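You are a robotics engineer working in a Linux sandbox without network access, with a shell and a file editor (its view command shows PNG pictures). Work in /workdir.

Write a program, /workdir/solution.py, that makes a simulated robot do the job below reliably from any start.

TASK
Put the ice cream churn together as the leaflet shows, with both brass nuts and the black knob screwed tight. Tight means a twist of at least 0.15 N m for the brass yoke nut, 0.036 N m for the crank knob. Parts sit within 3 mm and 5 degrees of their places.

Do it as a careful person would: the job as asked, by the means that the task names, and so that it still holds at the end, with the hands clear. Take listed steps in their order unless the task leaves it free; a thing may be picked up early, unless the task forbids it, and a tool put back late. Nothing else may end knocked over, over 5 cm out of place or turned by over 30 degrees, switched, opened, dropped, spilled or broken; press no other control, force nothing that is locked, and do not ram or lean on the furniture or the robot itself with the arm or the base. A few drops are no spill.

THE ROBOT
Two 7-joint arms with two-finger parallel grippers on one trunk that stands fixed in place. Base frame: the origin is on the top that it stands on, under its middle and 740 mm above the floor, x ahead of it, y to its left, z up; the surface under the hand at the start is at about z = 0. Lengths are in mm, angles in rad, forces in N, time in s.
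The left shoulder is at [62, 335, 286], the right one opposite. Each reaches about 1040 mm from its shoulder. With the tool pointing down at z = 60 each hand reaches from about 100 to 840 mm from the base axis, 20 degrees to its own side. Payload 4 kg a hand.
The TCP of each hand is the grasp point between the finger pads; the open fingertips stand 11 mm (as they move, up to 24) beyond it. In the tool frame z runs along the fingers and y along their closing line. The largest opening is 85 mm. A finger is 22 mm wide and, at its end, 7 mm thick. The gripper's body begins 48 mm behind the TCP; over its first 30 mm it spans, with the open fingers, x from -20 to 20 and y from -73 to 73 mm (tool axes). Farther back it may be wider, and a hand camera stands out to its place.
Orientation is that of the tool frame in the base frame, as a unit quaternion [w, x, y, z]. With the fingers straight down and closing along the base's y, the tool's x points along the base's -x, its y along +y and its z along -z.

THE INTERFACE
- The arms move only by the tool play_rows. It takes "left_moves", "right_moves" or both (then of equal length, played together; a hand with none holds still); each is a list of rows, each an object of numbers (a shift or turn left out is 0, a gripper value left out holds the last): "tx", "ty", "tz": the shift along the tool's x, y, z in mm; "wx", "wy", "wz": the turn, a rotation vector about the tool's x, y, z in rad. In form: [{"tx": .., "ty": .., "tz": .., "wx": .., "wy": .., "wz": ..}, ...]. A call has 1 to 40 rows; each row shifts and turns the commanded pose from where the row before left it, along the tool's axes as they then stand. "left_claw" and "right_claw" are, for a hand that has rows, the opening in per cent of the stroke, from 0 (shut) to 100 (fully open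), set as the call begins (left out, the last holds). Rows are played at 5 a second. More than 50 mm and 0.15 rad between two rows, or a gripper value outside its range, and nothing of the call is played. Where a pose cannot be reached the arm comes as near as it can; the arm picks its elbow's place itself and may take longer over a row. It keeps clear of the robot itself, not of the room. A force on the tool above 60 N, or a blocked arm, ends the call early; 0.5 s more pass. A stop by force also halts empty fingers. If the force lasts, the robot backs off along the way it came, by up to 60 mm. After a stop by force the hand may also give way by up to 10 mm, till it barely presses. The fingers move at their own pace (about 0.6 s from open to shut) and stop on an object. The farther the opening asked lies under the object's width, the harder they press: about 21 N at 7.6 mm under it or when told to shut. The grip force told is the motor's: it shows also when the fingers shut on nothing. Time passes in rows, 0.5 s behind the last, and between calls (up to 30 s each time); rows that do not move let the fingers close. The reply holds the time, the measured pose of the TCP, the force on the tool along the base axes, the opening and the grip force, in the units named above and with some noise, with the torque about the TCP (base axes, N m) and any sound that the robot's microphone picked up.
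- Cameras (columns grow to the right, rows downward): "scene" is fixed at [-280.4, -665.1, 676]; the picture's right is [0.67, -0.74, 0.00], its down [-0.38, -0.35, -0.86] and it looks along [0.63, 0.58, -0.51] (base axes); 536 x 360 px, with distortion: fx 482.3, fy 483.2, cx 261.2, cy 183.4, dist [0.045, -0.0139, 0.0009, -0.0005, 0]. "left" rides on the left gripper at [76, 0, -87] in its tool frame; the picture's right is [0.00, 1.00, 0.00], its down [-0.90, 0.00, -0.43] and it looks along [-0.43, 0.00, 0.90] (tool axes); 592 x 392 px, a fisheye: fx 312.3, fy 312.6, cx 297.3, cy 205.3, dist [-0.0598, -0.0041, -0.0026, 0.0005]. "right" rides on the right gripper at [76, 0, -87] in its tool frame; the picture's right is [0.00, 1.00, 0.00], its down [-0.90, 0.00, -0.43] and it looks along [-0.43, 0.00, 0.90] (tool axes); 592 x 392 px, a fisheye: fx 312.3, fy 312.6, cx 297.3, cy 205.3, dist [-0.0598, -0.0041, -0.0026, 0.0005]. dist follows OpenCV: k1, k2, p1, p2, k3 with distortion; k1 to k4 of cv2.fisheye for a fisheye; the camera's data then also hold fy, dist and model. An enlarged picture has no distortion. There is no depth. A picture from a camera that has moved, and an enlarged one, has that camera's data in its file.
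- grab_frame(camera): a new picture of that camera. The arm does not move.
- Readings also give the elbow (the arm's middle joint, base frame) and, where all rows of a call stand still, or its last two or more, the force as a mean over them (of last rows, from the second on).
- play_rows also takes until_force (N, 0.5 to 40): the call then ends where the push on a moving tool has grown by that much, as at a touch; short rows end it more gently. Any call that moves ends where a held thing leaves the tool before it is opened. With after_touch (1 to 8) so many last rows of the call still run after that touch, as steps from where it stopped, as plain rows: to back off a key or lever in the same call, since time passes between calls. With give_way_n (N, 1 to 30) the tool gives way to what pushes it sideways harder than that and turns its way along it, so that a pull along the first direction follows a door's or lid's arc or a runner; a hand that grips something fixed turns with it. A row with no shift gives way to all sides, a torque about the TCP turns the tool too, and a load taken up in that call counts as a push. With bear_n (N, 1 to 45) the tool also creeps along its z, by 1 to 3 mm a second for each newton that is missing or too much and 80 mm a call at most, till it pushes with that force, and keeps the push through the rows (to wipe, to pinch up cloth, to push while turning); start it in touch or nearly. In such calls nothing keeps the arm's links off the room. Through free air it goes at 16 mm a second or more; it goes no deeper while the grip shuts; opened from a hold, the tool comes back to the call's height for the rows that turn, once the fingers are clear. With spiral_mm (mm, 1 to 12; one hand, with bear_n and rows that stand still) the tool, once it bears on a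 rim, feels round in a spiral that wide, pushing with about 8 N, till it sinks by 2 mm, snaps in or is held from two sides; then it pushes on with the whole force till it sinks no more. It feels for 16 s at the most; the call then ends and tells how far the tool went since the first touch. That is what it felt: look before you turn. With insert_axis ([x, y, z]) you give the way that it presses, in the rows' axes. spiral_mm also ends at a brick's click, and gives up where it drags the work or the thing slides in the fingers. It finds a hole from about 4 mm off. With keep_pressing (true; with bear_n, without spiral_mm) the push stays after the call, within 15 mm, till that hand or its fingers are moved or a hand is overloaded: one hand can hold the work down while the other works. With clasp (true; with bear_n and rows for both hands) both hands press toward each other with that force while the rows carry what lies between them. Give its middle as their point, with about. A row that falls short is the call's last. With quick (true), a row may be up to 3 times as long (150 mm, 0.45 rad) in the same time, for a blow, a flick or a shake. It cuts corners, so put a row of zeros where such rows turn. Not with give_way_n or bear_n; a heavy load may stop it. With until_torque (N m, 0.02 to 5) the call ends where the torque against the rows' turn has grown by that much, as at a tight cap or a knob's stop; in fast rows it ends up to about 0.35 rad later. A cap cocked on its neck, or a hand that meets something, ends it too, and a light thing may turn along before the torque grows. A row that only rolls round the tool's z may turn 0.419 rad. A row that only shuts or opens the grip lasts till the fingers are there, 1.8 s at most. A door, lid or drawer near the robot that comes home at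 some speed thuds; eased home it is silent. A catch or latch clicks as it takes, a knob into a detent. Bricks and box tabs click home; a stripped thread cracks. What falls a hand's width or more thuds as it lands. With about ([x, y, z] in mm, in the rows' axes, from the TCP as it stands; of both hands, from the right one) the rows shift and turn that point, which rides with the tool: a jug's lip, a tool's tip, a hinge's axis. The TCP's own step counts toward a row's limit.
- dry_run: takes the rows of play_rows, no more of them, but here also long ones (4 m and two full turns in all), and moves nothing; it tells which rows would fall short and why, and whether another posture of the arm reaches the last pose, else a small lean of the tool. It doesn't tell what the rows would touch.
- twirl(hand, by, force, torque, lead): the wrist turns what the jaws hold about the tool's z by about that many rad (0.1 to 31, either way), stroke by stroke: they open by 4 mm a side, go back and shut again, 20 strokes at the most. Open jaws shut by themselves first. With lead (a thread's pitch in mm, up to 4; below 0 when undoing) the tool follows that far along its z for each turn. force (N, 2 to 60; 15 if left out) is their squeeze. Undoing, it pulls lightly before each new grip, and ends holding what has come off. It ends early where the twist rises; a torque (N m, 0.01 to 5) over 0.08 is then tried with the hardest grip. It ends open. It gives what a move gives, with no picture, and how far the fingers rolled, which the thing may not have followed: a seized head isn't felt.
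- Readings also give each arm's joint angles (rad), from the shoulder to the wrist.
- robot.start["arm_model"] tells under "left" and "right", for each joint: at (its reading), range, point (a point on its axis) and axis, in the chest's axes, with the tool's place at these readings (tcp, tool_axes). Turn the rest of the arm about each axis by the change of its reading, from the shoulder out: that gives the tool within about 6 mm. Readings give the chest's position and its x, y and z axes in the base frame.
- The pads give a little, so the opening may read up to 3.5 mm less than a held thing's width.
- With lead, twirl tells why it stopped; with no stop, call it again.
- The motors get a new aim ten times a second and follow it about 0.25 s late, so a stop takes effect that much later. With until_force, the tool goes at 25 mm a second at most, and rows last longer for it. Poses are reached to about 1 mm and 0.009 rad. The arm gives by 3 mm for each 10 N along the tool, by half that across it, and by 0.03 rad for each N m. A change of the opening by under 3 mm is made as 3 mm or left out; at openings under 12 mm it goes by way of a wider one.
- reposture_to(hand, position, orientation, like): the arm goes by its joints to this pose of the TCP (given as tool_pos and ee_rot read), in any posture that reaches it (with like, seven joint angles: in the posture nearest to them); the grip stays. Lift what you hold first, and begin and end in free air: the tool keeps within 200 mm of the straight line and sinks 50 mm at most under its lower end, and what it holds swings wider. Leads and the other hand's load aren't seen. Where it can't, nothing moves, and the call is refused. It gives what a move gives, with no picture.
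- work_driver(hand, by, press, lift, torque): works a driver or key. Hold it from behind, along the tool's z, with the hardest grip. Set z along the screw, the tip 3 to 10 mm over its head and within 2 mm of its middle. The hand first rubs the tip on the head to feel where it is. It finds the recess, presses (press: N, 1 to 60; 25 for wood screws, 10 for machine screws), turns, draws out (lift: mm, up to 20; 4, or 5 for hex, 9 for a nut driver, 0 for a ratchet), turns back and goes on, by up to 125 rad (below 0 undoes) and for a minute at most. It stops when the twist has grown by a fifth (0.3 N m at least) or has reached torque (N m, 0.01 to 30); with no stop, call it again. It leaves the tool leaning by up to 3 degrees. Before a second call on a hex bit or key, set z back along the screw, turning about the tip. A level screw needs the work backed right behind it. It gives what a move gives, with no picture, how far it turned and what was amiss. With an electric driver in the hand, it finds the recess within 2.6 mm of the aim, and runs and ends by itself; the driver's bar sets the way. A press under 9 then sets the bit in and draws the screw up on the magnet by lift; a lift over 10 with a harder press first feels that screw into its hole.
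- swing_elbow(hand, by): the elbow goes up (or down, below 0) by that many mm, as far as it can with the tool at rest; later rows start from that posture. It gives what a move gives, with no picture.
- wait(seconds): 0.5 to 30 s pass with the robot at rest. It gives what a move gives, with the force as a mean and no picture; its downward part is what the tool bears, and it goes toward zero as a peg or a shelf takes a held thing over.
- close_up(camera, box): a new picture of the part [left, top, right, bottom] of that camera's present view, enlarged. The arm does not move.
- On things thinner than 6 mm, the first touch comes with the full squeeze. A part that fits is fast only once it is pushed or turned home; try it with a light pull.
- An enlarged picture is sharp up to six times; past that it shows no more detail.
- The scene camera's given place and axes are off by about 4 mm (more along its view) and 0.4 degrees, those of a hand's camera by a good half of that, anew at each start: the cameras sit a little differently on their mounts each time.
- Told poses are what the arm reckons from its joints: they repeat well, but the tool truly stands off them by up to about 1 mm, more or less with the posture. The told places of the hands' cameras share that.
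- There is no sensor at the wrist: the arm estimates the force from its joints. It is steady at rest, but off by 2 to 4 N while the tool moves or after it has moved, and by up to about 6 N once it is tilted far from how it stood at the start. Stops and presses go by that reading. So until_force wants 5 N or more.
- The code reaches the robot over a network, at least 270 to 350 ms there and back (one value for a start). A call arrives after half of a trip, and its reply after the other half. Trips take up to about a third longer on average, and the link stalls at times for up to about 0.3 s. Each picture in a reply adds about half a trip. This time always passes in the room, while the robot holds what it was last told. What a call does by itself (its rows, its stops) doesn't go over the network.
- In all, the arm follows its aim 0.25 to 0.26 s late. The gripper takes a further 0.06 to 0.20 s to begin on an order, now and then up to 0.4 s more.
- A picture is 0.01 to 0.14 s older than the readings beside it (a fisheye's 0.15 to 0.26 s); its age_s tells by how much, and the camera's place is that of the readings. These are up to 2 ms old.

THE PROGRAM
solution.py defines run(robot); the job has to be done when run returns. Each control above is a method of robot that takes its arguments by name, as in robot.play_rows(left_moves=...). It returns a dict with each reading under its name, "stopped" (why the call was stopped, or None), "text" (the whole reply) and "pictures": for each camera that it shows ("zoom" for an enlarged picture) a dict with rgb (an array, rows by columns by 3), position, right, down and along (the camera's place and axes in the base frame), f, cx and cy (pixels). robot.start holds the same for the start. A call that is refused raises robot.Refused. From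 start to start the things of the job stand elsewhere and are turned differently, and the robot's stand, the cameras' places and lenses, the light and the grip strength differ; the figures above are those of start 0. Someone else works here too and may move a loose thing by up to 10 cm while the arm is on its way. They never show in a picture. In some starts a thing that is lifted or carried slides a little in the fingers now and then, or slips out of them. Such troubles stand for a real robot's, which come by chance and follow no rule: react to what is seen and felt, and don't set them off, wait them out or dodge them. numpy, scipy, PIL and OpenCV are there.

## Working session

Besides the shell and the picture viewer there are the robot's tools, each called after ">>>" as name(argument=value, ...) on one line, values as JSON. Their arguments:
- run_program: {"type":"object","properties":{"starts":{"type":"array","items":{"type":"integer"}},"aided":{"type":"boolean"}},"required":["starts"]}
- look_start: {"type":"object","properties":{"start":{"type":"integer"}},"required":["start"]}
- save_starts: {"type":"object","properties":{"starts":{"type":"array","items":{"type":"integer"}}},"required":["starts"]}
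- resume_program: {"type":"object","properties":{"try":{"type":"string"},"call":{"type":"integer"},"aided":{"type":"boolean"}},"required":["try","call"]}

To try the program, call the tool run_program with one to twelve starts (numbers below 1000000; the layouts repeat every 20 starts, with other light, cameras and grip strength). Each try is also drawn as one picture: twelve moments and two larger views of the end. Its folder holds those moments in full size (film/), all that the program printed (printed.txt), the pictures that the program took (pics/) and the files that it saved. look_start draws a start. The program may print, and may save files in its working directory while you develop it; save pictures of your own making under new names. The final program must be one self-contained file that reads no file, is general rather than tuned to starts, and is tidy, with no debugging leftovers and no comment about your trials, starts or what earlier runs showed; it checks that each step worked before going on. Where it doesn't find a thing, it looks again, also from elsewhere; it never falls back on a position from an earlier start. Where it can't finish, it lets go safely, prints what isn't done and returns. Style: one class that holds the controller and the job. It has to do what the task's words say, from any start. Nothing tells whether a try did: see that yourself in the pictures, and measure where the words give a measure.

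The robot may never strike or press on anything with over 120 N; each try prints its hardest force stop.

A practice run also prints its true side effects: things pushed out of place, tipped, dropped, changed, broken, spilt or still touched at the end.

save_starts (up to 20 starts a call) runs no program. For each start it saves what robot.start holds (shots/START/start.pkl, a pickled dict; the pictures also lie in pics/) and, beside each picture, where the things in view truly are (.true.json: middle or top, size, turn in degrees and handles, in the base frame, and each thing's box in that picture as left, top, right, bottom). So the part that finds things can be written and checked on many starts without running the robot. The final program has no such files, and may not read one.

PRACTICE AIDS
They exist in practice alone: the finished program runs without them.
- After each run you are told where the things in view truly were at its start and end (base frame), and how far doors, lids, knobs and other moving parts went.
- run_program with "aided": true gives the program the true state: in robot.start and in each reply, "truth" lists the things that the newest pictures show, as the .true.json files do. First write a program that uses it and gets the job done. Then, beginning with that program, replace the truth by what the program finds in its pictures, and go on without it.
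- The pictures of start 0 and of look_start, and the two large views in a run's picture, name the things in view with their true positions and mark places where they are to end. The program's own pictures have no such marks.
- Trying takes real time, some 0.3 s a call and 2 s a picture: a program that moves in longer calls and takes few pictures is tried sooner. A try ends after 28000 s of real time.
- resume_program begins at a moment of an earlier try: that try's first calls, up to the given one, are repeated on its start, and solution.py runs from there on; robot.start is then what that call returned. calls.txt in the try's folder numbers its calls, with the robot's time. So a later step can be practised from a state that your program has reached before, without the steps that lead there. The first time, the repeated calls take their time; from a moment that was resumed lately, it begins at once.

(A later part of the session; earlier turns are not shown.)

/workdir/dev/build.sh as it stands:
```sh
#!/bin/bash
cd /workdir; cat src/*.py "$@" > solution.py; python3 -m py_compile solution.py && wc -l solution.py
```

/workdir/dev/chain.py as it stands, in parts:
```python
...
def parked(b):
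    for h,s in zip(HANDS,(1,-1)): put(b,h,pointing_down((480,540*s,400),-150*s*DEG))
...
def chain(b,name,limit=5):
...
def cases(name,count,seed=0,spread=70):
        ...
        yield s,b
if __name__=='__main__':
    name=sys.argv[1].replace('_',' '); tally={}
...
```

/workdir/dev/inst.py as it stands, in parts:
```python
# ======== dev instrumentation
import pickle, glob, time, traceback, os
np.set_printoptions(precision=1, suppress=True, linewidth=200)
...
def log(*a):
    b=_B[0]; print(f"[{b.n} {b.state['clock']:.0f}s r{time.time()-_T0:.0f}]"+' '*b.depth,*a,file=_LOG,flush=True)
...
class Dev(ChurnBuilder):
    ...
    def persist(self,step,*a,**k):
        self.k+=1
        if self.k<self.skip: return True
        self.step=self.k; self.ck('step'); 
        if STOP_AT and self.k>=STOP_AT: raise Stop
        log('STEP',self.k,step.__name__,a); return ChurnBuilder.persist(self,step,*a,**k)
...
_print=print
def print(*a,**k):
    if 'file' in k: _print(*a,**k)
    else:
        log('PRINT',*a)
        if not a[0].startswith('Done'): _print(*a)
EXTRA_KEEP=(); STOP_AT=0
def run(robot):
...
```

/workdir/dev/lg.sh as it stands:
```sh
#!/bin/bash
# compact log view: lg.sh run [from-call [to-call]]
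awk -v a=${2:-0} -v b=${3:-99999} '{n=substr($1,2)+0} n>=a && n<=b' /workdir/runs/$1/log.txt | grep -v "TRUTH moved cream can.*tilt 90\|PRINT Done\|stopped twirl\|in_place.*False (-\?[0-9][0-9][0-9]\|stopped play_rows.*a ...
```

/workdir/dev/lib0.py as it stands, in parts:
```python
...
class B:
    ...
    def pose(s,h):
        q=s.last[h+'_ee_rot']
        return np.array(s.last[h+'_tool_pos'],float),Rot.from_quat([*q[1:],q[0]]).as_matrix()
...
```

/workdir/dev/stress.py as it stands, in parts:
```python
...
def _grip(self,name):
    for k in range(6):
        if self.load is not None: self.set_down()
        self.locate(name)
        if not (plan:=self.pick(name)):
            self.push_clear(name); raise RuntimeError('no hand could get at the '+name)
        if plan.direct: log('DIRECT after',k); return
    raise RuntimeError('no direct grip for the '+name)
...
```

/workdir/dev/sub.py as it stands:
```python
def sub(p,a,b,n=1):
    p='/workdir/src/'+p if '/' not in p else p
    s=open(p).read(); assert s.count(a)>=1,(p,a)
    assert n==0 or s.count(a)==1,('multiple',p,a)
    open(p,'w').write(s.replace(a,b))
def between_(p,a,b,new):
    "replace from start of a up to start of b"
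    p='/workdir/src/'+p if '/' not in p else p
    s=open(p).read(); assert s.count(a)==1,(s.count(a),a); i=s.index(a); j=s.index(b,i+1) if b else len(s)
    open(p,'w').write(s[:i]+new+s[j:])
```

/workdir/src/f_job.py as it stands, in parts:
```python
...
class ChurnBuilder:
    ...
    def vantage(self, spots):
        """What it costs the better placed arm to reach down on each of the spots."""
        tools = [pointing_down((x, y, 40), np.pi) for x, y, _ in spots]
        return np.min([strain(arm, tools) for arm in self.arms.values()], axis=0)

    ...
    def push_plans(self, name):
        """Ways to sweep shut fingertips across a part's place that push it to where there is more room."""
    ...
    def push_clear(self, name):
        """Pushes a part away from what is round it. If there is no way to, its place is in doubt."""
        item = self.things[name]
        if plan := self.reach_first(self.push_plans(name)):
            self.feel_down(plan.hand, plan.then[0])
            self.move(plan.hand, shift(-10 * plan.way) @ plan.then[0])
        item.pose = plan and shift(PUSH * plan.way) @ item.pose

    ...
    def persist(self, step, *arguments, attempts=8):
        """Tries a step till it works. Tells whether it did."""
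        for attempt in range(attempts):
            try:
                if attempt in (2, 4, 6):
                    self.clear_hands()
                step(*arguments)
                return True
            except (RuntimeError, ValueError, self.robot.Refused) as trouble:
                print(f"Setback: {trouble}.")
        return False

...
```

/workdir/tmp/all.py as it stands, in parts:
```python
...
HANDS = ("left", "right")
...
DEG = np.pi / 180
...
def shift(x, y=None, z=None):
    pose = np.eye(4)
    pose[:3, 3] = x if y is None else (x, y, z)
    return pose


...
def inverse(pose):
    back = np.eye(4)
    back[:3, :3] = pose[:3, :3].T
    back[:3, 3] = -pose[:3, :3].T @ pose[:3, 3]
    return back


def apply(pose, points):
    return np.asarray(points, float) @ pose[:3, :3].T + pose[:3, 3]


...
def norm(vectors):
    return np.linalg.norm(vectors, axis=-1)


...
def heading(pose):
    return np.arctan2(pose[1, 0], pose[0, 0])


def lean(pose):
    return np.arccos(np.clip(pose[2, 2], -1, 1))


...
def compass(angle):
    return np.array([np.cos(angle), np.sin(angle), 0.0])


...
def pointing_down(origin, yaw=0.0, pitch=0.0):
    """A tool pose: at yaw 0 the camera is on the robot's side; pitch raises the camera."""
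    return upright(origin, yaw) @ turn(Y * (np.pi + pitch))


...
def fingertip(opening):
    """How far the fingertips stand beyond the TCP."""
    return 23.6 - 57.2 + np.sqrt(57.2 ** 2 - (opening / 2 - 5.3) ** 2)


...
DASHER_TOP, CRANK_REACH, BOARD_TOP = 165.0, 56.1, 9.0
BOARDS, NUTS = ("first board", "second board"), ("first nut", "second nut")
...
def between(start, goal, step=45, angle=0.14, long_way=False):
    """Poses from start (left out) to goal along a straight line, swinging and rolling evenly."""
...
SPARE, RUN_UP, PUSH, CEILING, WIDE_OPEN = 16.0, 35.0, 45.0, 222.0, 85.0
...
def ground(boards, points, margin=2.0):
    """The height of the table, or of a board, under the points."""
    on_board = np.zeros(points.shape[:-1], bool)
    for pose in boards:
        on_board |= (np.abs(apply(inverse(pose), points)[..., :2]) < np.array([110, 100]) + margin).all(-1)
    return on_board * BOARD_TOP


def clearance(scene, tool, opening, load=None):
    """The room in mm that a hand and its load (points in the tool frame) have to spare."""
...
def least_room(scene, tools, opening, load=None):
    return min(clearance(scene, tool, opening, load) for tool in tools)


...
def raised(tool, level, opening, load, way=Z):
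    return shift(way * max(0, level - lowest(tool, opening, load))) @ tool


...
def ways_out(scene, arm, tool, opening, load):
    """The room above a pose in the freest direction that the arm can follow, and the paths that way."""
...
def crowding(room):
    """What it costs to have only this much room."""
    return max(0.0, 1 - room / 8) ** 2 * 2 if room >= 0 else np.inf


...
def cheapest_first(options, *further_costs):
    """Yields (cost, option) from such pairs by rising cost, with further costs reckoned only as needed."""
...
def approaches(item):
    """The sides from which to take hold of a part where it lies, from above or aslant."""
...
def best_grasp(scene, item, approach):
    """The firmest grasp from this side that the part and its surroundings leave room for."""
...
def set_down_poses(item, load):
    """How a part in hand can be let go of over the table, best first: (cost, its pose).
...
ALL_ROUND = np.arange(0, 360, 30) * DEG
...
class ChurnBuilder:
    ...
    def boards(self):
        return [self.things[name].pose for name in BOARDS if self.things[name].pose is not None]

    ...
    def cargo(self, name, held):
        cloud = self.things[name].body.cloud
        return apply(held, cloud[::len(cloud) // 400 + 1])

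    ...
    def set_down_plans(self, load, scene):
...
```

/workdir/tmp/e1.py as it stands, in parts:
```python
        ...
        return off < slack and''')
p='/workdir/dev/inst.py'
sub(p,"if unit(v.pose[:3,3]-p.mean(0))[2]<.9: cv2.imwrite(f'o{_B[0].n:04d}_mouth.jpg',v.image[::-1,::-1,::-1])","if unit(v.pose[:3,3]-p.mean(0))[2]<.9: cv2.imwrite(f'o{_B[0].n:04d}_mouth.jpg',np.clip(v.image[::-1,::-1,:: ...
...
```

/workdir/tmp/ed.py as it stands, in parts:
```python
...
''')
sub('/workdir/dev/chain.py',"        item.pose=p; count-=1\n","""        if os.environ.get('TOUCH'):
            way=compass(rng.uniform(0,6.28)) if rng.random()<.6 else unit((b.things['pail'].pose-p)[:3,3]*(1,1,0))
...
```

```bash
cd /workdir && cat > dev/pushwhy.py <<'EOF'
exec(open('/workdir/dev/chain.py').read().split("if __name__=='__main__'")[0])
name=sys.argv[1].replace('_',' '); want=[int(x) for x in sys.argv[2].split(',')]
for k,(s,b) in enumerate(cases(name,max(want)+1)):
    if k not in want: continue
    parked(b); item=b.things[name]
    scene, whole, cloud = b.scene(name), b.scene(), b.cargo(name, item.pose)
    middle, floor = cloud.mean(0), cloud[:, 2].min()
    rel=apply(inverse(b.things['pail'].pose),middle)
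    near={n:cKDTree(apply(t.pose,t.body.cloud)).query(cloud)[0].min().round(0) for n,t in b.things.items() if t.pose is not None and n!=name}
    print(k,s,'mid',middle.round(0),'tilt',round(lean(item.pose)/DEG),'rel pail',rel.round(0),round(norm(rel[:2])),{n:v for n,v in near.items() if v<40})
    for angle in ALL_ROUND:
        way = compass(angle)
        ahead, aside = ((cloud - middle) @ np.c_[way, np.cross(Z, way)]).T
        gaps = [scene.tree.query(cloud + step * way)[0].min() for step in (PUSH / 3, PUSH / 1.5, PUSH)]
        bad= min(gaps) < 1, ground(scene.boards, middle + PUSH * way) > floor + 4
        touch = middle + way * (ahead + 5 * np.maximum(0, np.abs(aside) - 8)).min()
        best=(-99,)
        for yaw, pitch, run_up in product((90, 270, 0, 180), (0, 25, -25, 45, -45), (16, 30)):
            tool = pointing_down(touch * (1, 1, 0), angle + yaw * DEG, pitch * DEG) @ shift(0, 0, -fingertip(0))
            tool = raised(tool, floor + 5, 0, None)
            goal, end = (shift(step * way) @ tool for step in (-run_up, PUSH - 9))
            a,c=clearance(whole,goal,0),least_room(scene,between(goal,end,12),0)
            best=max(best,(round(min(a,c),1),round(a,1),round(c,1),yaw,pitch,run_up))
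        print('  ',round(angle/DEG),np.round(gaps),bad,best)
EOF
TOUCH=1 python3 dev/pushwhy.py knob 1,3,7
```

```text
1 13 mid [200.  11.  12.] tilt 76 rel pail [-78. -28.  12.] 82 {'pail': np.float64(3.0), 'can': np.float64(38.0)}
   0 [0. 0. 0.] (np.True_, np.False_) (np.float64(-16.6), np.float64(-16.6), np.float64(-9.8), 270, 45, 16)
   30 [0. 1. 0.] (np.True_, np.False_) (np.float64(-22.5), np.float64(-5.5), np.float64(-22.5), 0, -25, 16)
   60 [1. 0. 0.] (np.True_, np.False_) (np.float64(-11.8), np.float64(8.5), np.float64(-11.8), 0, -25, 30)
   90 [1. 1. 0.] (np.True_, np.False_) (np.float64(-11.6), np.float64(2.9), np.float64(-11.6), 180, 45, 30)
   120 [ 6. 10. 18.] (np.False_, np.False_) (np.float64(-22.9), np.float64(2.9), np.float64(-22.9), 270, -25, 30)
   150 [12. 22. 34.] (np.False_, np.False_) (np.float64(-9.6), np.float64(-3.8), np.float64(-9.6), 270, -25, 30)
   180 [17. 31. 45.] (np.False_, np.False_) (np.float64(-11.7), np.float64(-8.8), np.float64(-11.7), 270, -45, 16)
   210 [18. 33. 48.] (np.False_, np.False_) (np.float64(-25.4), np.float64(-16.0), np.float64(-25.4), 180, -45, 30)
   240 [17. 30. 44.] (np.False_, np.False_) (np.float64(-19.1), np.float64(-19.1), np.float64(-13.0), 180, -25, 16)
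   270 [12. 21. 32.] (np.False_, np.False_) (np.float64(-18.8), np.float64(-18.8), np.float64(-12.5), 180, -45, 16)
   300 [ 4.  8. 14.] (np.False_, np.False_) (np.float64(-21.1), np.float64(-17.2), np.float64(-21.1), 90, -25, 30)
   330 [1. 1. 0.] (np.True_, np.False_) (np.float64(-9.6), np.float64(-9.6), np.float64(-9.6), 90, -25, 16)
3 17 mid [387. 126.  13.] tilt 76 rel pail [-82.  -1.  11.] 82 {'pail': np.float64(3.0), 'can': np.float64(38.0)}
   0 [17. 32. 47.] (np.False_, np.False_) (np.float64(-21.5), np.float64(-21.5), np.float64(-20.8), 270, 45, 16)
   30 [16. 29. 42.] (np.False_, np.False_) (np.float64(-8.3), np.float64(-8.3), np.float64(-5.4), 90, -45, 16)
   60 [10. 19. 30.] (np.False_, np.False_) (np.float64(-15.0), np.float64(-12.3), np.float64(-15.0), 90, -25, 30)
   90 [ 3.  6. 11.] (np.False_, np.False_) (np.float64(-15.0), np.float64(-10.3), np.float64(-15.0), 90, -25, 30)
   120 [0. 1. 1.] (np.True_, np.False_) (np.float64(-9.5), np.float64(9.5), np.float64(-9.5), 0, -45, 30)
   150 [0. 0. 0.] (np.True_, np.False_) (np.float64(-8.0), np.float64(4.4), np.float64(-8.0), 90, -45, 16)
   180 [1. 0. 0.] (np.True_, np.False_) (np.float64(-20.3), np.float64(2.1), np.float64(-20.3), 270, -45, 30)
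   210 [1. 0. 1.] (np.True_, np.False_) (np.float64(-7.1), np.float64(2.5), np.float64(-7.1), 270, -45, 30)
   240 [0. 1. 1.] (np.True_, np.False_) (np.float64(-15.0), np.float64(-11.4), np.float64(-15.0), 270, -25, 30)
   270 [ 7. 12. 20.] (np.False_, np.False_) (np.float64(-15.0), np.float64(-10.0), np.float64(-15.0), 270, -25, 30)
   300 [13. 23. 36.] (np.False_, np.False_) (np.float64(-14.6), np.float64(-14.6), np.float64(-10.4), 180, -45, 16)
   330 [17. 31. 46.] (np.False_, np.False_) (np.float64(-9.9), np.float64(-9.9), np.float64(-8.0), 270, -45, 16)
7 6 mid [272.  65.  13.] tilt 76 rel pail [-82.   4.  12.] 82 {'pail': np.float64(3.0), 'can': np.float64(38.0)}
   0 [0. 0. 1.] (np.True_, np.False_) (np.float64(-25.4), np.float64(0.3), np.float64(-25.4), 270, 45, 30)
   30 [1. 1. 0.] (np.True_, np.False_) (np.float64(-17.5), np.float64(-15.6), np.float64(-17.5), 0, -45, 30)
   60 [1. 1. 1.] (np.True_, np.False_) (np.float64(-10.4), np.float64(8.1), np.float64(-10.4), 0, -45, 16)
   90 [ 4.  8. 14.] (np.False_, np.False_) (np.float64(-15.0), np.float64(-11.9), np.float64(-15.0), 270, -25, 30)
   120 [11. 20. 32.] (np.False_, np.False_) (np.float64(-15.0), np.float64(-13.0), np.float64(-15.0), 270, -25, 30)
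   150 [16. 30. 43.] (np.False_, np.False_) (np.float64(-7.9), np.float64(-7.9), np.float64(-6.7), 270, -45, 16)
   180 [17. 32. 47.] (np.False_, np.False_) (np.float64(-25.7), np.float64(-25.7), np.float64(-25.7), 270, -25, 30)
   210 [17. 31. 45.] (np.False_, np.False_) (np.float64(-14.6), np.float64(-14.6), np.float64(-13.4), 180, -45, 16)
   240 [12. 22. 33.] (np.False_, np.False_) (np.float64(-14.9), np.float64(-8.1), np.float64(-14.9), 90, -25, 30)
   270 [ 6.  9. 16.] (np.False_, np.False_) (np.float64(-15.0), np.float64(-10.1), np.float64(-15.0), 90, -25, 30)
   300 [1. 0. 1.] (np.True_, np.False_) (np.float64(-15.0), np.float64(-12.2), np.float64(-15.0), 90, -25, 30)
   330 [0. 0. 1.] (np.True_, np.False_) (np.float64(-8.1), np.float64(7.5), np.float64(-8.1), 90, -45, 30)
```

```bash
cd /workdir && cat > tmp/ed.py <<'EOF'
exec(open('/workdir/dev/sub.py').read())
between_('f_job.py','    def push_plans(self, name):','    def push_clear(','''    def push_plans(self, name):
        """Ways to sweep shut fingertips across a part's place that push it to where there is more room."""
        scene, whole, cloud = self.scene(name), self.scene(), self.cargo(name, self.things[name].pose)
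        middle, floor, options = cloud.mean(0), cloud[:, 2].min(), []
        tools = [pointing_down((0, 0, 0), yaw, pitch * DEG) @ shift(0, 0, -fingertip(0))
                 for yaw, pitch in product(ALL_ROUND, (0, 25, -25, 45, -45, 60))]
        tools = [raised(tool, floor + 4, 0, None) for tool in tools]
        for way, offset, run_up in product(map(compass, ALL_ROUND), (0, 8, -8), (18, 30)):
            ahead, aside = ((cloud - middle) @ np.c_[way, np.cross(Z, way)]).T
            gaps = [scene.tree.query(cloud + step * way)[0].min() for step in (PUSH / 3, PUSH / 1.5, PUSH)]
            if min(gaps) < 1 or ground(scene.boards, middle + PUSH * way) > floor + 4:
                continue
            touch = way * (ahead + 5 * np.maximum(0, np.abs(aside - offset) - 8)).min() + offset * np.cross(Z, way)
            goals = [shift((middle + touch) * (1, 1, 0) - run_up * way) @ tool for tool in tools]
            cost = min(5, self.vantage([middle + PUSH * way])[0]) + (max(0, 60 - gaps[-1]) + abs(offset)) / 10
            for hand in HANDS:
                options += [(cost + run_up / 30 + effort + 3 * (1 + goal[2, 2]),
                             Record(hand=hand, goal=goal, opening=0, way=way,
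                                    then=[shift((run_up + PUSH - 9) * way) @ goal]))
                            for goal, effort in zip(goals, self.effort(hand, goals))]
        return cheapest_first(options, lambda plan: crowding(clearance(whole, plan.goal, 0)),
                              lambda plan: crowding(least_room(scene, between(plan.goal, plan.then[0], 12), 0)))

''')
EOF
python3 tmp/ed.py; (TOUCH=1 SHOW=2 python3 dev/chain.py knob 14 > tmp/c1.txt 2>&1 & TOUCH=1 SHOW=2 python3 dev/chain.py first_nut 14 > tmp/c2.txt 2>&1; wait); cat tmp/c1.txt tmp/c2.txt
```

```text
1 13 None [199,-6 t76] NO PICK NO PUSH 4s
3 17 None [396,113 t76] NO PICK NO PUSH 4s
7 6 None [259,56 t76] NO PICK NO PUSH 4s
13 6 4 [327,-19 t76] PUSH 6.8 el45 [366,-42 t76] PUSH 3.4 el65 [327,-64 t76] PUSH 3.0 el65 [282,-64 t76] 34.6r w26 p-105 el58 >t76 d0 el61 [296,-162 t76] 3.6r w26 p-15 el29 7s
knob {1: 4, None: 3, 0: 4, 2: 2, 4: 1}
11 12 None [167,19 t44] PUSH 8.1 el45 [122,19 t44] PUSH 9.0 el30 [77,19 t44] NO PICK NO PUSH 10s
12 16 None [44,48 t44] NO PICK NO PUSH 2s
first nut {0: 4, 2: 6, 1: 2, None: 2}
```

```bash
cd /workdir && cat dev/why.py; cat > dev/why2.py <<'EOF'
exec(open('/workdir/dev/chain.py').read().split("if __name__=='__main__'")[0])
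name=sys.argv[1].replace('_',' '); want=[int(x) for x in sys.argv[2].split(',')]
for k,(s,b) in enumerate(cases(name,max(want)+1)):
    if k not in want: continue
    parked(b); item=b.things[name]
    print({n:(t.pose[:2,3].round(0).tolist(),round(heading(t.pose)/DEG)) for n,t in b.things.items() if t.pose is not None})
    for step in range(3):
        scene=b.scene(name); sides=list(approaches(item)); t={}
        for side in sides:
            g=best_grasp(scene,item,side)
            r='nograsp'
            if g.cost<np.inf:
                tool,held=item.pose@g.tool,inverse(g.tool); r=''
                for h in HANDS:
                    load=Record(hand=h,name=name,site=g.site,held=held,origin=item.pose)
                    r+=' '+('noreach' if not np.isfinite(b.effort(h,[side.tool])[0]) else 'noout' if not ways_out(scene,b.arms[h],tool,g.site.width,b.cargo(name,held))[1] else 'nopose' if not set_down_poses(item,load) else 'nosd' if next(b.set_down_plans(load,scene),None) is None else 'ok')
            t[(side.site.width,r)]=t.get((side.site.width,r),0)+1
        print(item.pose[:3,3].round(),apply(item.pose,item.body.corners)[:,2].min(),t)
        c,q=next(b.push_plans(name),(np.inf,None))
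        if q is None: break
        item.pose=shift(PUSH*q.way)@item.pose
        item.pose[2,3]+=ground(b.boards(),apply(item.pose,item.body.centre)[None])[0]-apply(item.pose,item.body.corners)[:,2].min()
EOF
TOUCH=1 python3 dev/why2.py knob 13
```

```text
exec(open('/workdir/dev/chain.py').read().split("if __name__=='__main__':\n    name")[0])
def draw(b,name,tools=(),size=420,half=260):
    c=apply(b.things[name].pose,b.things[name].body.centre); im=np.full((size,size,3),255,np.uint8)
    def px(P): return np.c_[size/2-(P[:,1]-c[1])*size/2/half,size/2-(P[:,0]-c[0])*size/2/half].astype(int)
    for bp in b.boards(): cv2.polylines(im,[px(apply(bp,[(110,100,0),(110,-100,0),(-110,-100,0),(-110,100,0)]))],True,(0,160,220))
    C=b.scene(name).cloud; C=C[C[:,2].argsort()]
    for (u,v),z in zip(px(C),C[:,2]): cv2.circle(im,(int(u),int(v)),1,(int(max(0,200-z)),)*3,-1)
    for u,v in px(apply(b.things[name].pose,b.things[name].body.cloud)): cv2.circle(im,(int(u),int(v)),1,(0,0,255),-1)
    return im
def explain(b,name):
    item=b.things[name]; scene=b.scene(name); rows=[]
    for side in approaches(item):
        g=best_grasp(scene,item,side)
        if g.cost==np.inf: continue
        tool=item.pose@g.tool; held=inverse(g.tool)
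        sd=[round(c,1) for c,p in set_down_poses(item,g.site,held,item.pose)]
        rows.append(f"w{g.site.width:.0f} p{side.pitch/DEG:.0f} side{side.cost:.1f} g{g.cost:.1f} eff{[round(float(b.effort(h,[side.tool])[0]),1) for h in HANDS]} out{[bool(ways_out(scene,b.arms[h],tool,g.site.width,b.cargo(name,held))[1]) for h in HANDS]} sd{sd}".replace('np.float64',''))
    print('\n'.join(rows[:14]))
if __name__=='__main__':
    name=sys.argv[1].replace('_',' '); ks=[int(k) for k in sys.argv[2].split(',')]; ims=[]
    for k,(s,b) in enumerate(cases(name,max(ks)+1,int(sys.argv[3]) if len(sys.argv)>3 else 0)):
        if k in ks:
            n,out=chain(b,name); print(k,s,n,' '.join(out)); parked(b); b.load=None
            if b.things[name].pose is not None: print(b.things[name].pose[:3]); ims.append(draw(b,name)); explain(b,name)
    cv2.imwrite('tmp/why.png',np.hstack(ims))
{'pail': ([354.0, 65.0], 3), 'leaflet': ([524.0, 56.0], 0), 'basket': ([485.0, 537.0], 0), 'first board': ([352.0, -167.0], 0), 'second board': ([356.0, 295.0], 0), 'yoke': ([354.0, 65.0], 3), 'can': ([354.0, 65.0], 3), 'dasher': ([354.0, 65.0], 3), 'cover': ([354.0, 65.0], 3), 'crank': ([354.0, 65.0], 3), 'knob': ([327.0, -19.0], 79), 'first nut': ([442.0, 69.0], 3), 'second nut': ([266.0, 61.0], 3)}
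[327. -19.   9.] 0.0 {(25.6, 'nograsp'): 90, (29, 'nograsp'): 18}
[366. -42.   9.] 0.0 {(25.6, 'nograsp'): 90, (29, 'nograsp'): 18}
[327. -64.   9.] 0.0 {(25.6, 'nograsp'): 90, (29, 'nograsp'): 18}
```

```bash
cd /workdir && cat > tmp/ed.py <<'EOF'
exec(open('/workdir/dev/sub.py').read())
sub('f_job.py','''        scene, whole, cloud = self.scene(name), self.scene(), self.cargo(name, self.things[name].pose)
        middle, floor, options = cloud.mean(0), cloud[:, 2].min(), []
''','''        whole, cloud = self.scene(), self.cargo(name, self.things[name].pose)
        middle, floor, options = cloud.mean(0), cloud[:, 2].min(), []
        steps = [apply(pose, self.things[BOARDS[0]].body.cloud) for pose in self.boards() if floor < BOARD_TOP / 2]
        scene = self.scene(name, extra=steps)
''')
sub('f_job.py','''            if min(gaps) < 1 or ground(scene.boards, middle + PUSH * way) > floor + 4:
''','''            if min(gaps) < 2:
''')
sub('f_job.py','''            except (RuntimeError, ValueError, self.robot.Refused) as trouble:
''','''            except Exception as trouble:
''')
EOF
python3 tmp/ed.py; (TOUCH=1 SHOW=2 python3 dev/chain.py knob 14 > tmp/c1.txt 2>&1 & (for p in crank cover; do TOUCH=1 SHOW=2 python3 dev/chain.py $p 10; done) > tmp/c2.txt 2>&1; wait); cat tmp/c1.txt tmp/c2.txt
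```

```text
1 13 None [199,-6 t76] NO PICK NO PUSH 3s
3 17 None [396,113 t76] NO PICK NO PUSH 3s
7 6 None [259,56 t76] NO PICK NO PUSH 4s
13 6 3 [327,-19 t76] PUSH 7.5 el45 [282,-19 t76] 35.5l w26 p105 el58 >t76 d0 el61 [310,295 t76] 13.6l w26 p75 el75 >t12 d0 el27 [340,265 t0] 1.8l w26 p0 el90 6s
knob {1: 3, None: 3, 0: 4, 2: 3, 3: 1}
0 16 3 [460,-227 t153] 20.4r w11 p75 el75 >t105 d0 el30 [500,-331 t154] 18.3r w20 p-135 el71 >t105 d-0 el60 [494,-371 t153] 16.1r w20 p105 el41 >t24 d6 el9 [486,-274 t0] 3.0r w24 p0 el90 11s
crank {3: 1, 1: 6, 0: 1, 2: 2}
cover {0: 5, 1: 3, 2: 2}
```

```bash
cd /workdir && python3 - <<'EOF'
s=open('dev/inst.py').read()
s=s.replace("""        log('PRINT',*a)
""","""        log('PRINT',*a)
        if sys.exc_info()[0] not in (None,RuntimeError): log(traceback.format_exc()); _print(traceback.format_exc()[-500:])
""").replace("import pickle, glob, time, traceback, os","import pickle, glob, time, traceback, os, sys")
open('dev/inst.py','w').write(s)
EOF
cat > tmp/one.py <<'EOF'

def _build1(self):
    self.skip=0; self.stud_sides=dict(zip(NUTS,(1,-1)))
    _print(self.persist(_grip.__get__(self),ONE,attempts=2))
Dev.build=_build1; ONE='yoke'
EOF
dev/build.sh dev/inst.py dev/stress.py tmp/one.py; ls runs/042_start47/ck_* | tail -20; W=170 dev/lg.sh 042_start47 200 300 | head -50
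```

```text
2222 solution.py
runs/042_start47/ck_1435locate_2674.90_1501.2.pkl
runs/042_start47/ck_1495locate_2786.40_1551.6.pkl
runs/042_start47/ck_1552locate_2912.80_1549.8.pkl
runs/042_start47/ck_1672locate_3148.20_1591.4.pkl
runs/042_start47/ck_1732locate_3258.10_1486.1.pkl
runs/042_start47/ck_1792locate_3368.20_1591.5.pkl
runs/042_start47/ck_1852locate_3481.60_1491.0.pkl
runs/042_start47/ck_1912locate_3591.20_1590.9.pkl
runs/042_start47/ck_1960step_3681.50_1574.8.pkl
runs/042_start47/ck_1972step_3705.70_1590.7.pkl
runs/042_start47/ck_2007step_3759.50_1311.5.pkl
runs/042_start47/ck_2118locate_3959.20_315.9.pkl
runs/042_start47/ck_2155step_4032.60_1383.7.pkl
runs/042_start47/ck_2167step_4057.90_1669.5.pkl
runs/042_start47/ck_2202step_4126.80_883.5.pkl
runs/042_start47/ck_2287locate_4267.90_932.8.pkl
runs/042_start47/ck_2459locate_4561.90_929.0.pkl
runs/042_start47/ck_2631step_4846.50_930.3.pkl
runs/042_start47/ck_2667step_4930.30_2188.8.pkl
runs/042_start47/ck_2757step_5071.10_905.2.pkl
[207 324s]  take_stock yoke
[207 324s]   still_there crank False 0.17 1681mm
[207 324s]   search yoke (503.3,62.1,1.9 l10.2 h-90) 0.47 err[ 91.2 210.4 -14.9] t90 y169.0 7s
[207 324s]   TUMBLE yoke (403.1,-166.3,39.4 l94.5 h168) 0.58 err[-2.5 -1.2  4. ] t90 y169.0 38s
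[207 324s]   search crank (491.3,-155.0,13.5 l87.5 h151) 0.86 err[-1.3 -1.5  1. ] t86 y151.0 11s
[228 392s]  measure -> yoke (404.9,-165.2,34.8 l89.7 h169) 0.61 err[-0.7 -0.1  0.9] t90 y169.0
[228 392s] pick yoke
[232 411s]  reach right (464.9,-154.1,88.9 l164.8 h169) pitch 105 direct False open 24 w 7.6 [ 0.   0.8 -0.5  1.6  0.2  1.1  2.4]
[237 417s] pick -> False w 7.9 ag 0.55
[237 417s] set_down
[242 435s]  reach right (466.2,-375.6,75.0 l114.0 h-165) [-1.1  1.9 -1.8  1.3  0.8  1.7  3.1]
[244 436s]  look_in_hand -> change 2.7 score 0.56 first 0.56 (422.0,-364.0,40.2 l23.8 h-178) err[ 0.1 -0.2  0.3] t24 y-178.0 w 7.9
[247 441s]  let_go yoke (421.3,-367.4,15.2 l24.0 h-179) F [2.7, -1.6, -3.6]
[248 443s]  TRUTH moved churn yoke [420.0, -360.0, 31.0] -> [421.0, -362.0, 26.0] tilt 24
[249 444s]  TRUTH moved churn yoke [421.0, -362.0, 26.0] -> [428.0, -381.0, 34.0] tilt 24
[249 444s] locate yoke
[251 447s]  TRUTH moved churn yoke [428.0, -380.0, 34.0] -> [435.0, -400.0, 21.0] tilt 61
[268 472s]  measure -> yoke (419.7,-360.5,14.7 l0.0 h-179) 0.14 err[-15.3  39.5  11.2] t61 y167.0
[268 472s]  take_stock yoke
[268 472s]   search yoke (430.4,-414.7,12.6 l61.0 h168) 0.89 err[-1.2  0.2  0.1] t61 y167.0 4s
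[288 508s]  measure -> yoke (430.1,-414.8,12.6 l61.1 h167) 0.70 err[-1.5  0.1  0. ] t61 y167.0
[288 508s] pick yoke
[292 523s]  reach right (482.9,-429.4,64.6 l147.6 h-5) pitch -105 direct False open 24 w 7.6 [-1.   1.1 -0.9  1.5  0.4  1.2 -0.1]
[297 529s] pick -> False w 7.9 ag 0.57
[297 529s] set_down
```

>>> resume_program(try="042_start47", call=249, aided=true)

```text
start 47: the program ran to its end; ended at 1768 s after 687 calls; force stops 0; side effects: ic frame is still touched; picture: runs/043_start47/film.png
truly, at the start (base frame, mm): ice cream pail middle [366.0, 52.0, 72.0], turned -178.0 degrees; cream can middle [409.0, 375.0, 63.0], turned -153.0 degrees; ice cream dasher middle [380.0, 252.0, 92.0], turned 144.0 degrees; can cover middle [232.0, 357.0, 17.0], turned -23.0 degrees; churn yoke middle [401.0, -272.0, 23.0], turned 160.0 degrees; ice cream crank middle [464.0, -150.0, 30.0], turned 168.0 degrees; brass yoke nut middle [268.0, 236.0, 18.0], turned 159.0 degrees; brass yoke nut middle [376.0, -182.0, 18.0], turned -131.0 degrees; crank knob middle [313.0, -91.0, 24.0], turned -7.0 degrees; right churn board middle [355.0, -175.0, 5.0], turned -90.0 degrees; churn leaflet middle [615.0, 60.0, 133.0], turned -90.0 degrees; left churn board middle [357.0, 299.0, 5.0], turned -96.0 degrees
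truly, at the end (base frame, mm): ice cream pail middle [366.0, 52.0, 72.0], turned -178.0 degrees; cream can middle [409.0, 375.0, 63.0], turned -153.0 degrees; ice cream dasher middle [380.0, 252.0, 92.0], turned 144.0 degrees; can cover middle [232.0, 357.0, 17.0], turned -23.0 degrees; churn yoke middle [487.0, -313.0, 18.0], turned 3.0 degrees; ice cream crank middle [479.0, -122.0, 16.0], turned 151.0 degrees; brass yoke nut middle [268.0, 236.0, 18.0], turned 159.0 degrees; brass yoke nut middle [376.0, -182.0, 18.0], turned -131.0 degrees; crank knob middle [313.0, -91.0, 24.0], turned -6.0 degrees; right churn board middle [355.0, -175.0, 5.0], turned -90.0 degrees; small yellow t-shirt middle [483.0, 529.0, 38.0], its own corners (two of the hem, then the upper outer ends) [[483.0, 518.0, 27.0], [497.0, 536.0, 5.0], [424.0, 552.0, 5.0], [565.0, 570.0, 7.0]], the middle of its top edge [490.0, 591.0, 5.0], 18% lying open; churn leaflet middle [615.0, 60.0, 133.0], turned -90.0 degrees; ironing basket middle [480.0, 537.0, 23.0], turned 0.0 degrees
Setback: no direct grip for the yoke.
Setback: no direct grip for the yoke.
False
calls 936 clock 1767.6 real 842
```

```bash
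cd /workdir && W=190 dev/lg.sh 043_start47 | head -90
```

```text
[249 444s] resumed /workdir/runs/042_start47/ck_0249locate_443.80_1549.0.pkl
[249 444s] STEP 1 _grip ('yoke',)
[249 444s] locate yoke
[251 447s]  TRUTH moved churn yoke [428.0, -380.0, 34.0] -> [436.0, -387.0, 21.0] tilt 61
[268 473s]  measure -> yoke (419.5,-360.7,49.4 l180.0 h-180) 0.12 err[-16.5  26.3  10.9] t61 y165.0
[268 473s]  take_stock yoke
[268 473s]   search yoke (431.6,-402.0,13.0 l61.0 h165) 0.95 err[-0.5 -0.2  0.5] t61 y165.0 4s
[286 506s]  measure -> yoke (431.6,-402.1,12.6 l61.2 h165) 0.62 err[-0.6 -0.2  0.1] t61 y165.0
[286 506s] pick yoke
[290 521s]  reach right (483.9,-418.4,64.6 l147.7 h-7) pitch -105 direct False open 24 w 7.6 [-1.   1.1 -1.   1.5  0.4  1.1 -0.1]
[295 527s] pick -> False w 7.9 ag 0.59
[295 527s] set_down
[300 542s]  reach right (464.4,-359.1,73.6 l114.0 h15) [-1.1  1.5 -1.1  1.4  0.2  1.4  0.4]
[302 544s]  look_in_hand -> change 4.7 score 0.62 first 0.62 (424.0,-359.6,44.0 l24.6 h-178) err[ 1.  -2.6  1.9] t24 y-179.0 w 7.9
[305 549s]  let_go yoke (421.9,-357.2,16.5 l23.9 h-179) F [0.4, -1.4, -3.6]
[306 550s]  TRUTH moved churn yoke [419.0, -347.0, 31.0] -> [420.0, -349.0, 26.0] tilt 23
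[307 552s]  TRUTH moved churn yoke [420.0, -349.0, 26.0] -> [428.0, -369.0, 24.0] tilt 25
[307 552s] locate yoke
[309 555s]  TRUTH moved churn yoke [428.0, -369.0, 24.0] -> [449.0, -307.0, 18.0] tilt 180
[326 580s]  measure -> yoke (420.3,-349.7,48.8 l180.0 h-180) 0.15 err[-28.7 -42.7  13.3] t180 y-172.0
[326 580s]  take_stock yoke
[326 580s]   search yoke (447.9,-307.2,35.3 l179.8 h-172) 0.83 err[-1.1 -0.2 -0.2] t180 y-172.0 4s
[326 580s]   TUMBLE yoke (447.9,-307.2,35.3 l179.8 h-172) 0.83 err[-1.1 -0.2 -0.2] t180 y-172.0 17s
[344 630s]  measure -> yoke (448.1,-307.5,35.0 l180.0 h-172) 0.55 err[-0.9 -0.5 -0.5] t180 y-172.0
[344 630s] pick yoke
[348 645s]  reach right (485.8,-302.0,59.9 l180.0 h-172) pitch 90 direct False open 44 w 28 [ 0.3  0.6  0.3  1.9 -0.3  0.6 -2.8]
[353 652s] pick -> False w 28.1 ag 0.63
[353 652s] set_down
[358 667s]  reach right (538.1,-317.3,87.3 l105.0 h180) [-0.5  1.2  0.1  1.4 -1.1  1.7 -2. ]
[360 668s]  look_in_hand -> change 6.4 score 0.55 first 0.46 (500.4,-324.2,88.8 l104.2 h-178) err[-0.4  1.7 -0.5] t105 y-180.0 w 28.1
[362 672s]  let_go yoke (500.1,-327.0,58.7 l104.8 h-180) F [2.7, -0.1, -5.1]
[363 674s]  TRUTH moved churn yoke [500.0, -312.0, 55.0] -> [514.0, -261.0, 24.0] tilt 75
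[364 676s] locate yoke
[383 708s]  measure -> yoke (501.0,-326.0,60.6 l102.2 h180) 0.19 err[-13.1 -47.9  32.9] t75 y167.0
[383 708s]  take_stock yoke
[383 708s]   search yoke (515.8,-244.3,18.6 l74.5 h-13) 0.89 err[-1.8  0.2 -0.8] t75 y167.0 4s
[401 741s]  measure -> yoke (515.8,-244.6,19.4 l74.5 h-13) 0.72 err[-1.8 -0.1  0. ] t75 y167.0
[401 741s] pick yoke
[405 756s]  reach right (463.6,-242.0,73.8 l160.8 h-9) pitch 105 direct False open 24 w 7.6 [ 0.4  0.6 -0.1  2.   0.6  0.7 -1.2]
[410 762s] pick -> False w 7.9 ag 0.52
[410 762s] set_down
[415 781s]  reach right (514.4,-353.0,73.6 l114.0 h135) [-1.5  1.5 -1.1  2.2  0.7  0.1  2.7]
[417 782s]  look_in_hand -> change 3.2 score 0.53 first 0.53 (496.2,-315.8,41.6 l24.3 h122) err[ 0.3 -0.7  0.5] t24 y-58.0 w 7.9
[420 787s]  let_go yoke (495.1,-314.5,24.7 l23.9 h121) F [1.3, -0.2, -2.5]
[421 788s]  TRUTH moved churn yoke [500.0, -309.0, 41.0] -> [498.0, -311.0, 35.0] tilt 23
[422 790s]  TRUTH moved churn yoke [498.0, -311.0, 35.0] -> [485.0, -327.0, 34.0] tilt 25
[422 790s] locate yoke
[424 793s]  TRUTH moved churn yoke [485.0, -327.0, 34.0] -> [467.0, -358.0, 21.0] tilt 61
[441 817s]  measure -> yoke (499.8,-310.2,51.8 l180.0 h119) 0.12 err[32.8 47.8 13.3] t61 y-50.0
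[441 817s]  take_stock yoke
[441 817s]   search yoke (454.0,-368.3,12.7 l61.5 h130) 1.11 err[-1.3 -0.4  0.1] t61 y-50.0 4s
[459 849s]  measure -> yoke (453.9,-367.9,12.8 l61.5 h130) 0.75 err[-1.4  0.   0.2] t61 y-50.0
[459 849s] pick yoke
[463 864s]  reach right (487.5,-411.1,64.8 l148.0 h-42) pitch -105 direct False open 24 w 7.6 [-1.   0.8 -0.6  1.9 -0.1  0.6 -0.2]
[468 870s] pick -> False w 7.9 ag 0.58
[468 870s] set_down
[473 885s]  reach right (494.0,-380.1,73.6 l114.0 h-15) [-1.2  1.3 -0.8  1.7 -0.3  0.9  0.6]
[475 886s]  look_in_hand -> change 3.2 score 0.56 first 0.56 (458.1,-359.3,43.8 l24.1 h152) err[-0.1 -1.3  1.7] t24 y-29.0 w 7.9
[478 892s]  let_go yoke (457.8,-356.8,16.7 l24.0 h151) F [1.5, -0.6, -2.7]
[479 893s]  TRUTH moved churn yoke [460.0, -349.0, 31.0] -> [459.0, -351.0, 26.0] tilt 24
[480 894s]  TRUTH moved churn yoke [459.0, -351.0, 26.0] -> [457.0, -373.0, 24.0] tilt 25
[480 894s] locate yoke
[482 898s]  TRUTH moved churn yoke [456.0, -372.0, 24.0] -> [459.0, -390.0, 21.0] tilt 61
[499 923s]  measure -> yoke (460.1,-351.2,50.3 l180.0 h149) 0.13 err[ 1.1 38.8 11.8] t61 y-38.0
[499 923s]  take_stock yoke
[499 923s]   search yoke (448.2,-401.7,12.5 l61.4 h142) 1.08 err[-1.3  0.4 -0.1] t61 y-38.0 4s
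[519 958s]  measure -> yoke (448.1,-401.6,12.9 l61.6 h142) 0.72 err[-1.4  0.5  0.2] t61 y-38.0
[519 958s] pick yoke
[523 974s]  reach right (489.7,-437.1,64.9 l148.2 h-31) pitch -105 direct False open 24 w 7.6 [-1.   0.9 -0.7  1.7  0.   0.8 -0.1]
[528 980s] pick -> False w 7.9 ag 0.58
[528 980s] set_down
[533 996s]  reach right (504.4,-359.1,73.6 l114.0 h15) [-0.9  1.4 -0.9  1.2 -0.   1.5  0.6]
[535 997s]  look_in_hand -> change 2.3 score 0.55 first 0.55 (463.0,-356.7,42.9 l24.0 h-179) err[ 1.  -1.9  0.9] t24 y1.0 w 7.9
[538 1002s]  let_go yoke (462.0,-357.2,15.0 l23.8 h-179) F [2.4, -0.7, -1.3]
[539 1003s]  TRUTH moved churn yoke [460.0, -348.0, 30.0] -> [460.0, -350.0, 25.0] tilt 24
[540 1005s]  TRUTH moved churn yoke [460.0, -350.0, 25.0] -> [468.0, -370.0, 23.0] tilt 25
[540 1005s] locate yoke
[542 1008s]  TRUTH moved churn yoke [469.0, -370.0, 23.0] -> [480.0, -389.0, 21.0] tilt 61
[559 1032s]  measure -> yoke (460.4,-350.3,49.8 l180.0 h-180) 0.14 err[-19.6  38.7  11.3] t61 y-11.0
[559 1032s]  take_stock yoke
[559 1032s]   search yoke (476.1,-403.9,12.8 l61.4 h169) 0.96 err[-1.   0.2  0.2] t61 y-11.0 4s
[579 1068s]  measure -> yoke (476.1,-404.0,12.9 l61.6 h169) 0.66 err[-1.   0.1  0.2] t61 y-11.0
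[579 1068s] pick yoke
[583 1088s]  reach right (529.4,-416.4,64.8 l148.1 h176) pitch 105 direct False open 24 w 7.6 [-1.   1.5 -1.6  1.3  1.   1.6  2.6]
[588 1094s] pick -> False w 7.9 ag 0.59
[588 1094s] PRINT Setback: no direct grip for the yoke.
[588 1094s] set_down
[593 1109s]  reach right (504.4,-359.1,73.6 l114.0 h-165) [-1.   1.9 -1.9  1.2  0.8  1.8  3.1]
[595 1111s]  look_in_hand -> change 3.1 score 0.55 first 0.55 (463.3,-356.2,42.7 l22.0 h-178) err[0.5 0.1 0.9] t24 y1.0 w 7.9
[598 1116s]  let_go yoke (461.7,-357.3,16.8 l24.4 h-179) F [1.6, -1.3, -1.4]
```

```bash
cd /workdir && grep -h -E "let_go (cover|crank|first|second|knob|dasher|can)" runs/0[34]*/log.txt | grep -v -E " l[0-5]\.[0-9] " | awk '{print $4,$5,$6,$7,$8}' | sort | head -60; grep -h "direct False" runs/0[34]*/log.txt | sed 's/.*pitch/pitch/; s/\[.*//' | sort | uniq -c
```

```text
let_go can (243.5,371.6,38.2 l89.6 h-143)
let_go can (290.7,-389.3,54.6 l105.5 h14)
let_go can (318.7,54.2,109.3 l176.7 h-5)
let_go can (319.2,53.8,109.6 l176.2 h-6)
let_go can (319.2,55.3,109.3 l176.3 h-3)
let_go can (319.6,53.8,108.9 l176.6 h-6)
let_go can (415.0,-290.5,28.8 l90.0 h-123)
let_go dasher (419.8,202.3,33.1 l89.8 h-56)
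let_go dasher (420.0,202.4,33.6 l90.1 h21)
let_go knob (349.8,-229.5,22.8 l89.9 h139)
     14 pitch -105 direct False open 24 w 7.6 
      1 pitch -105 direct False open 36 w 20 
      1 pitch -120 direct False open 74 w 58 
      1 pitch -135 direct False open 42 w 25.6 
      5 pitch -165 direct False open 74 w 58 
      1 pitch -45 direct False open 74 w 58 
     11 pitch -75 direct False open 24 w 7.6 
      2 pitch -90 direct False open 44 w 28 
      2 pitch 0 direct False open 36 w 20 
      9 pitch 105 direct False open 24 w 7.6 
      2 pitch 105 direct False open 74 w 58 
      2 pitch 135 direct False open 65 w 49.3 
      1 pitch 150 direct False open 74 w 58 
      2 pitch 60 direct False open 25 w 8.9 
      1 pitch 60 direct False open 36 w 20 
      3 pitch 60 direct False open 42 w 25.6 
      4 pitch 60 direct False open 74 w 58 
      1 pitch 75 direct False open 24 w 7.6 
      5 pitch 90 direct False open 44 w 28 
      1 pitch 90 direct False open 74 w 58 
```

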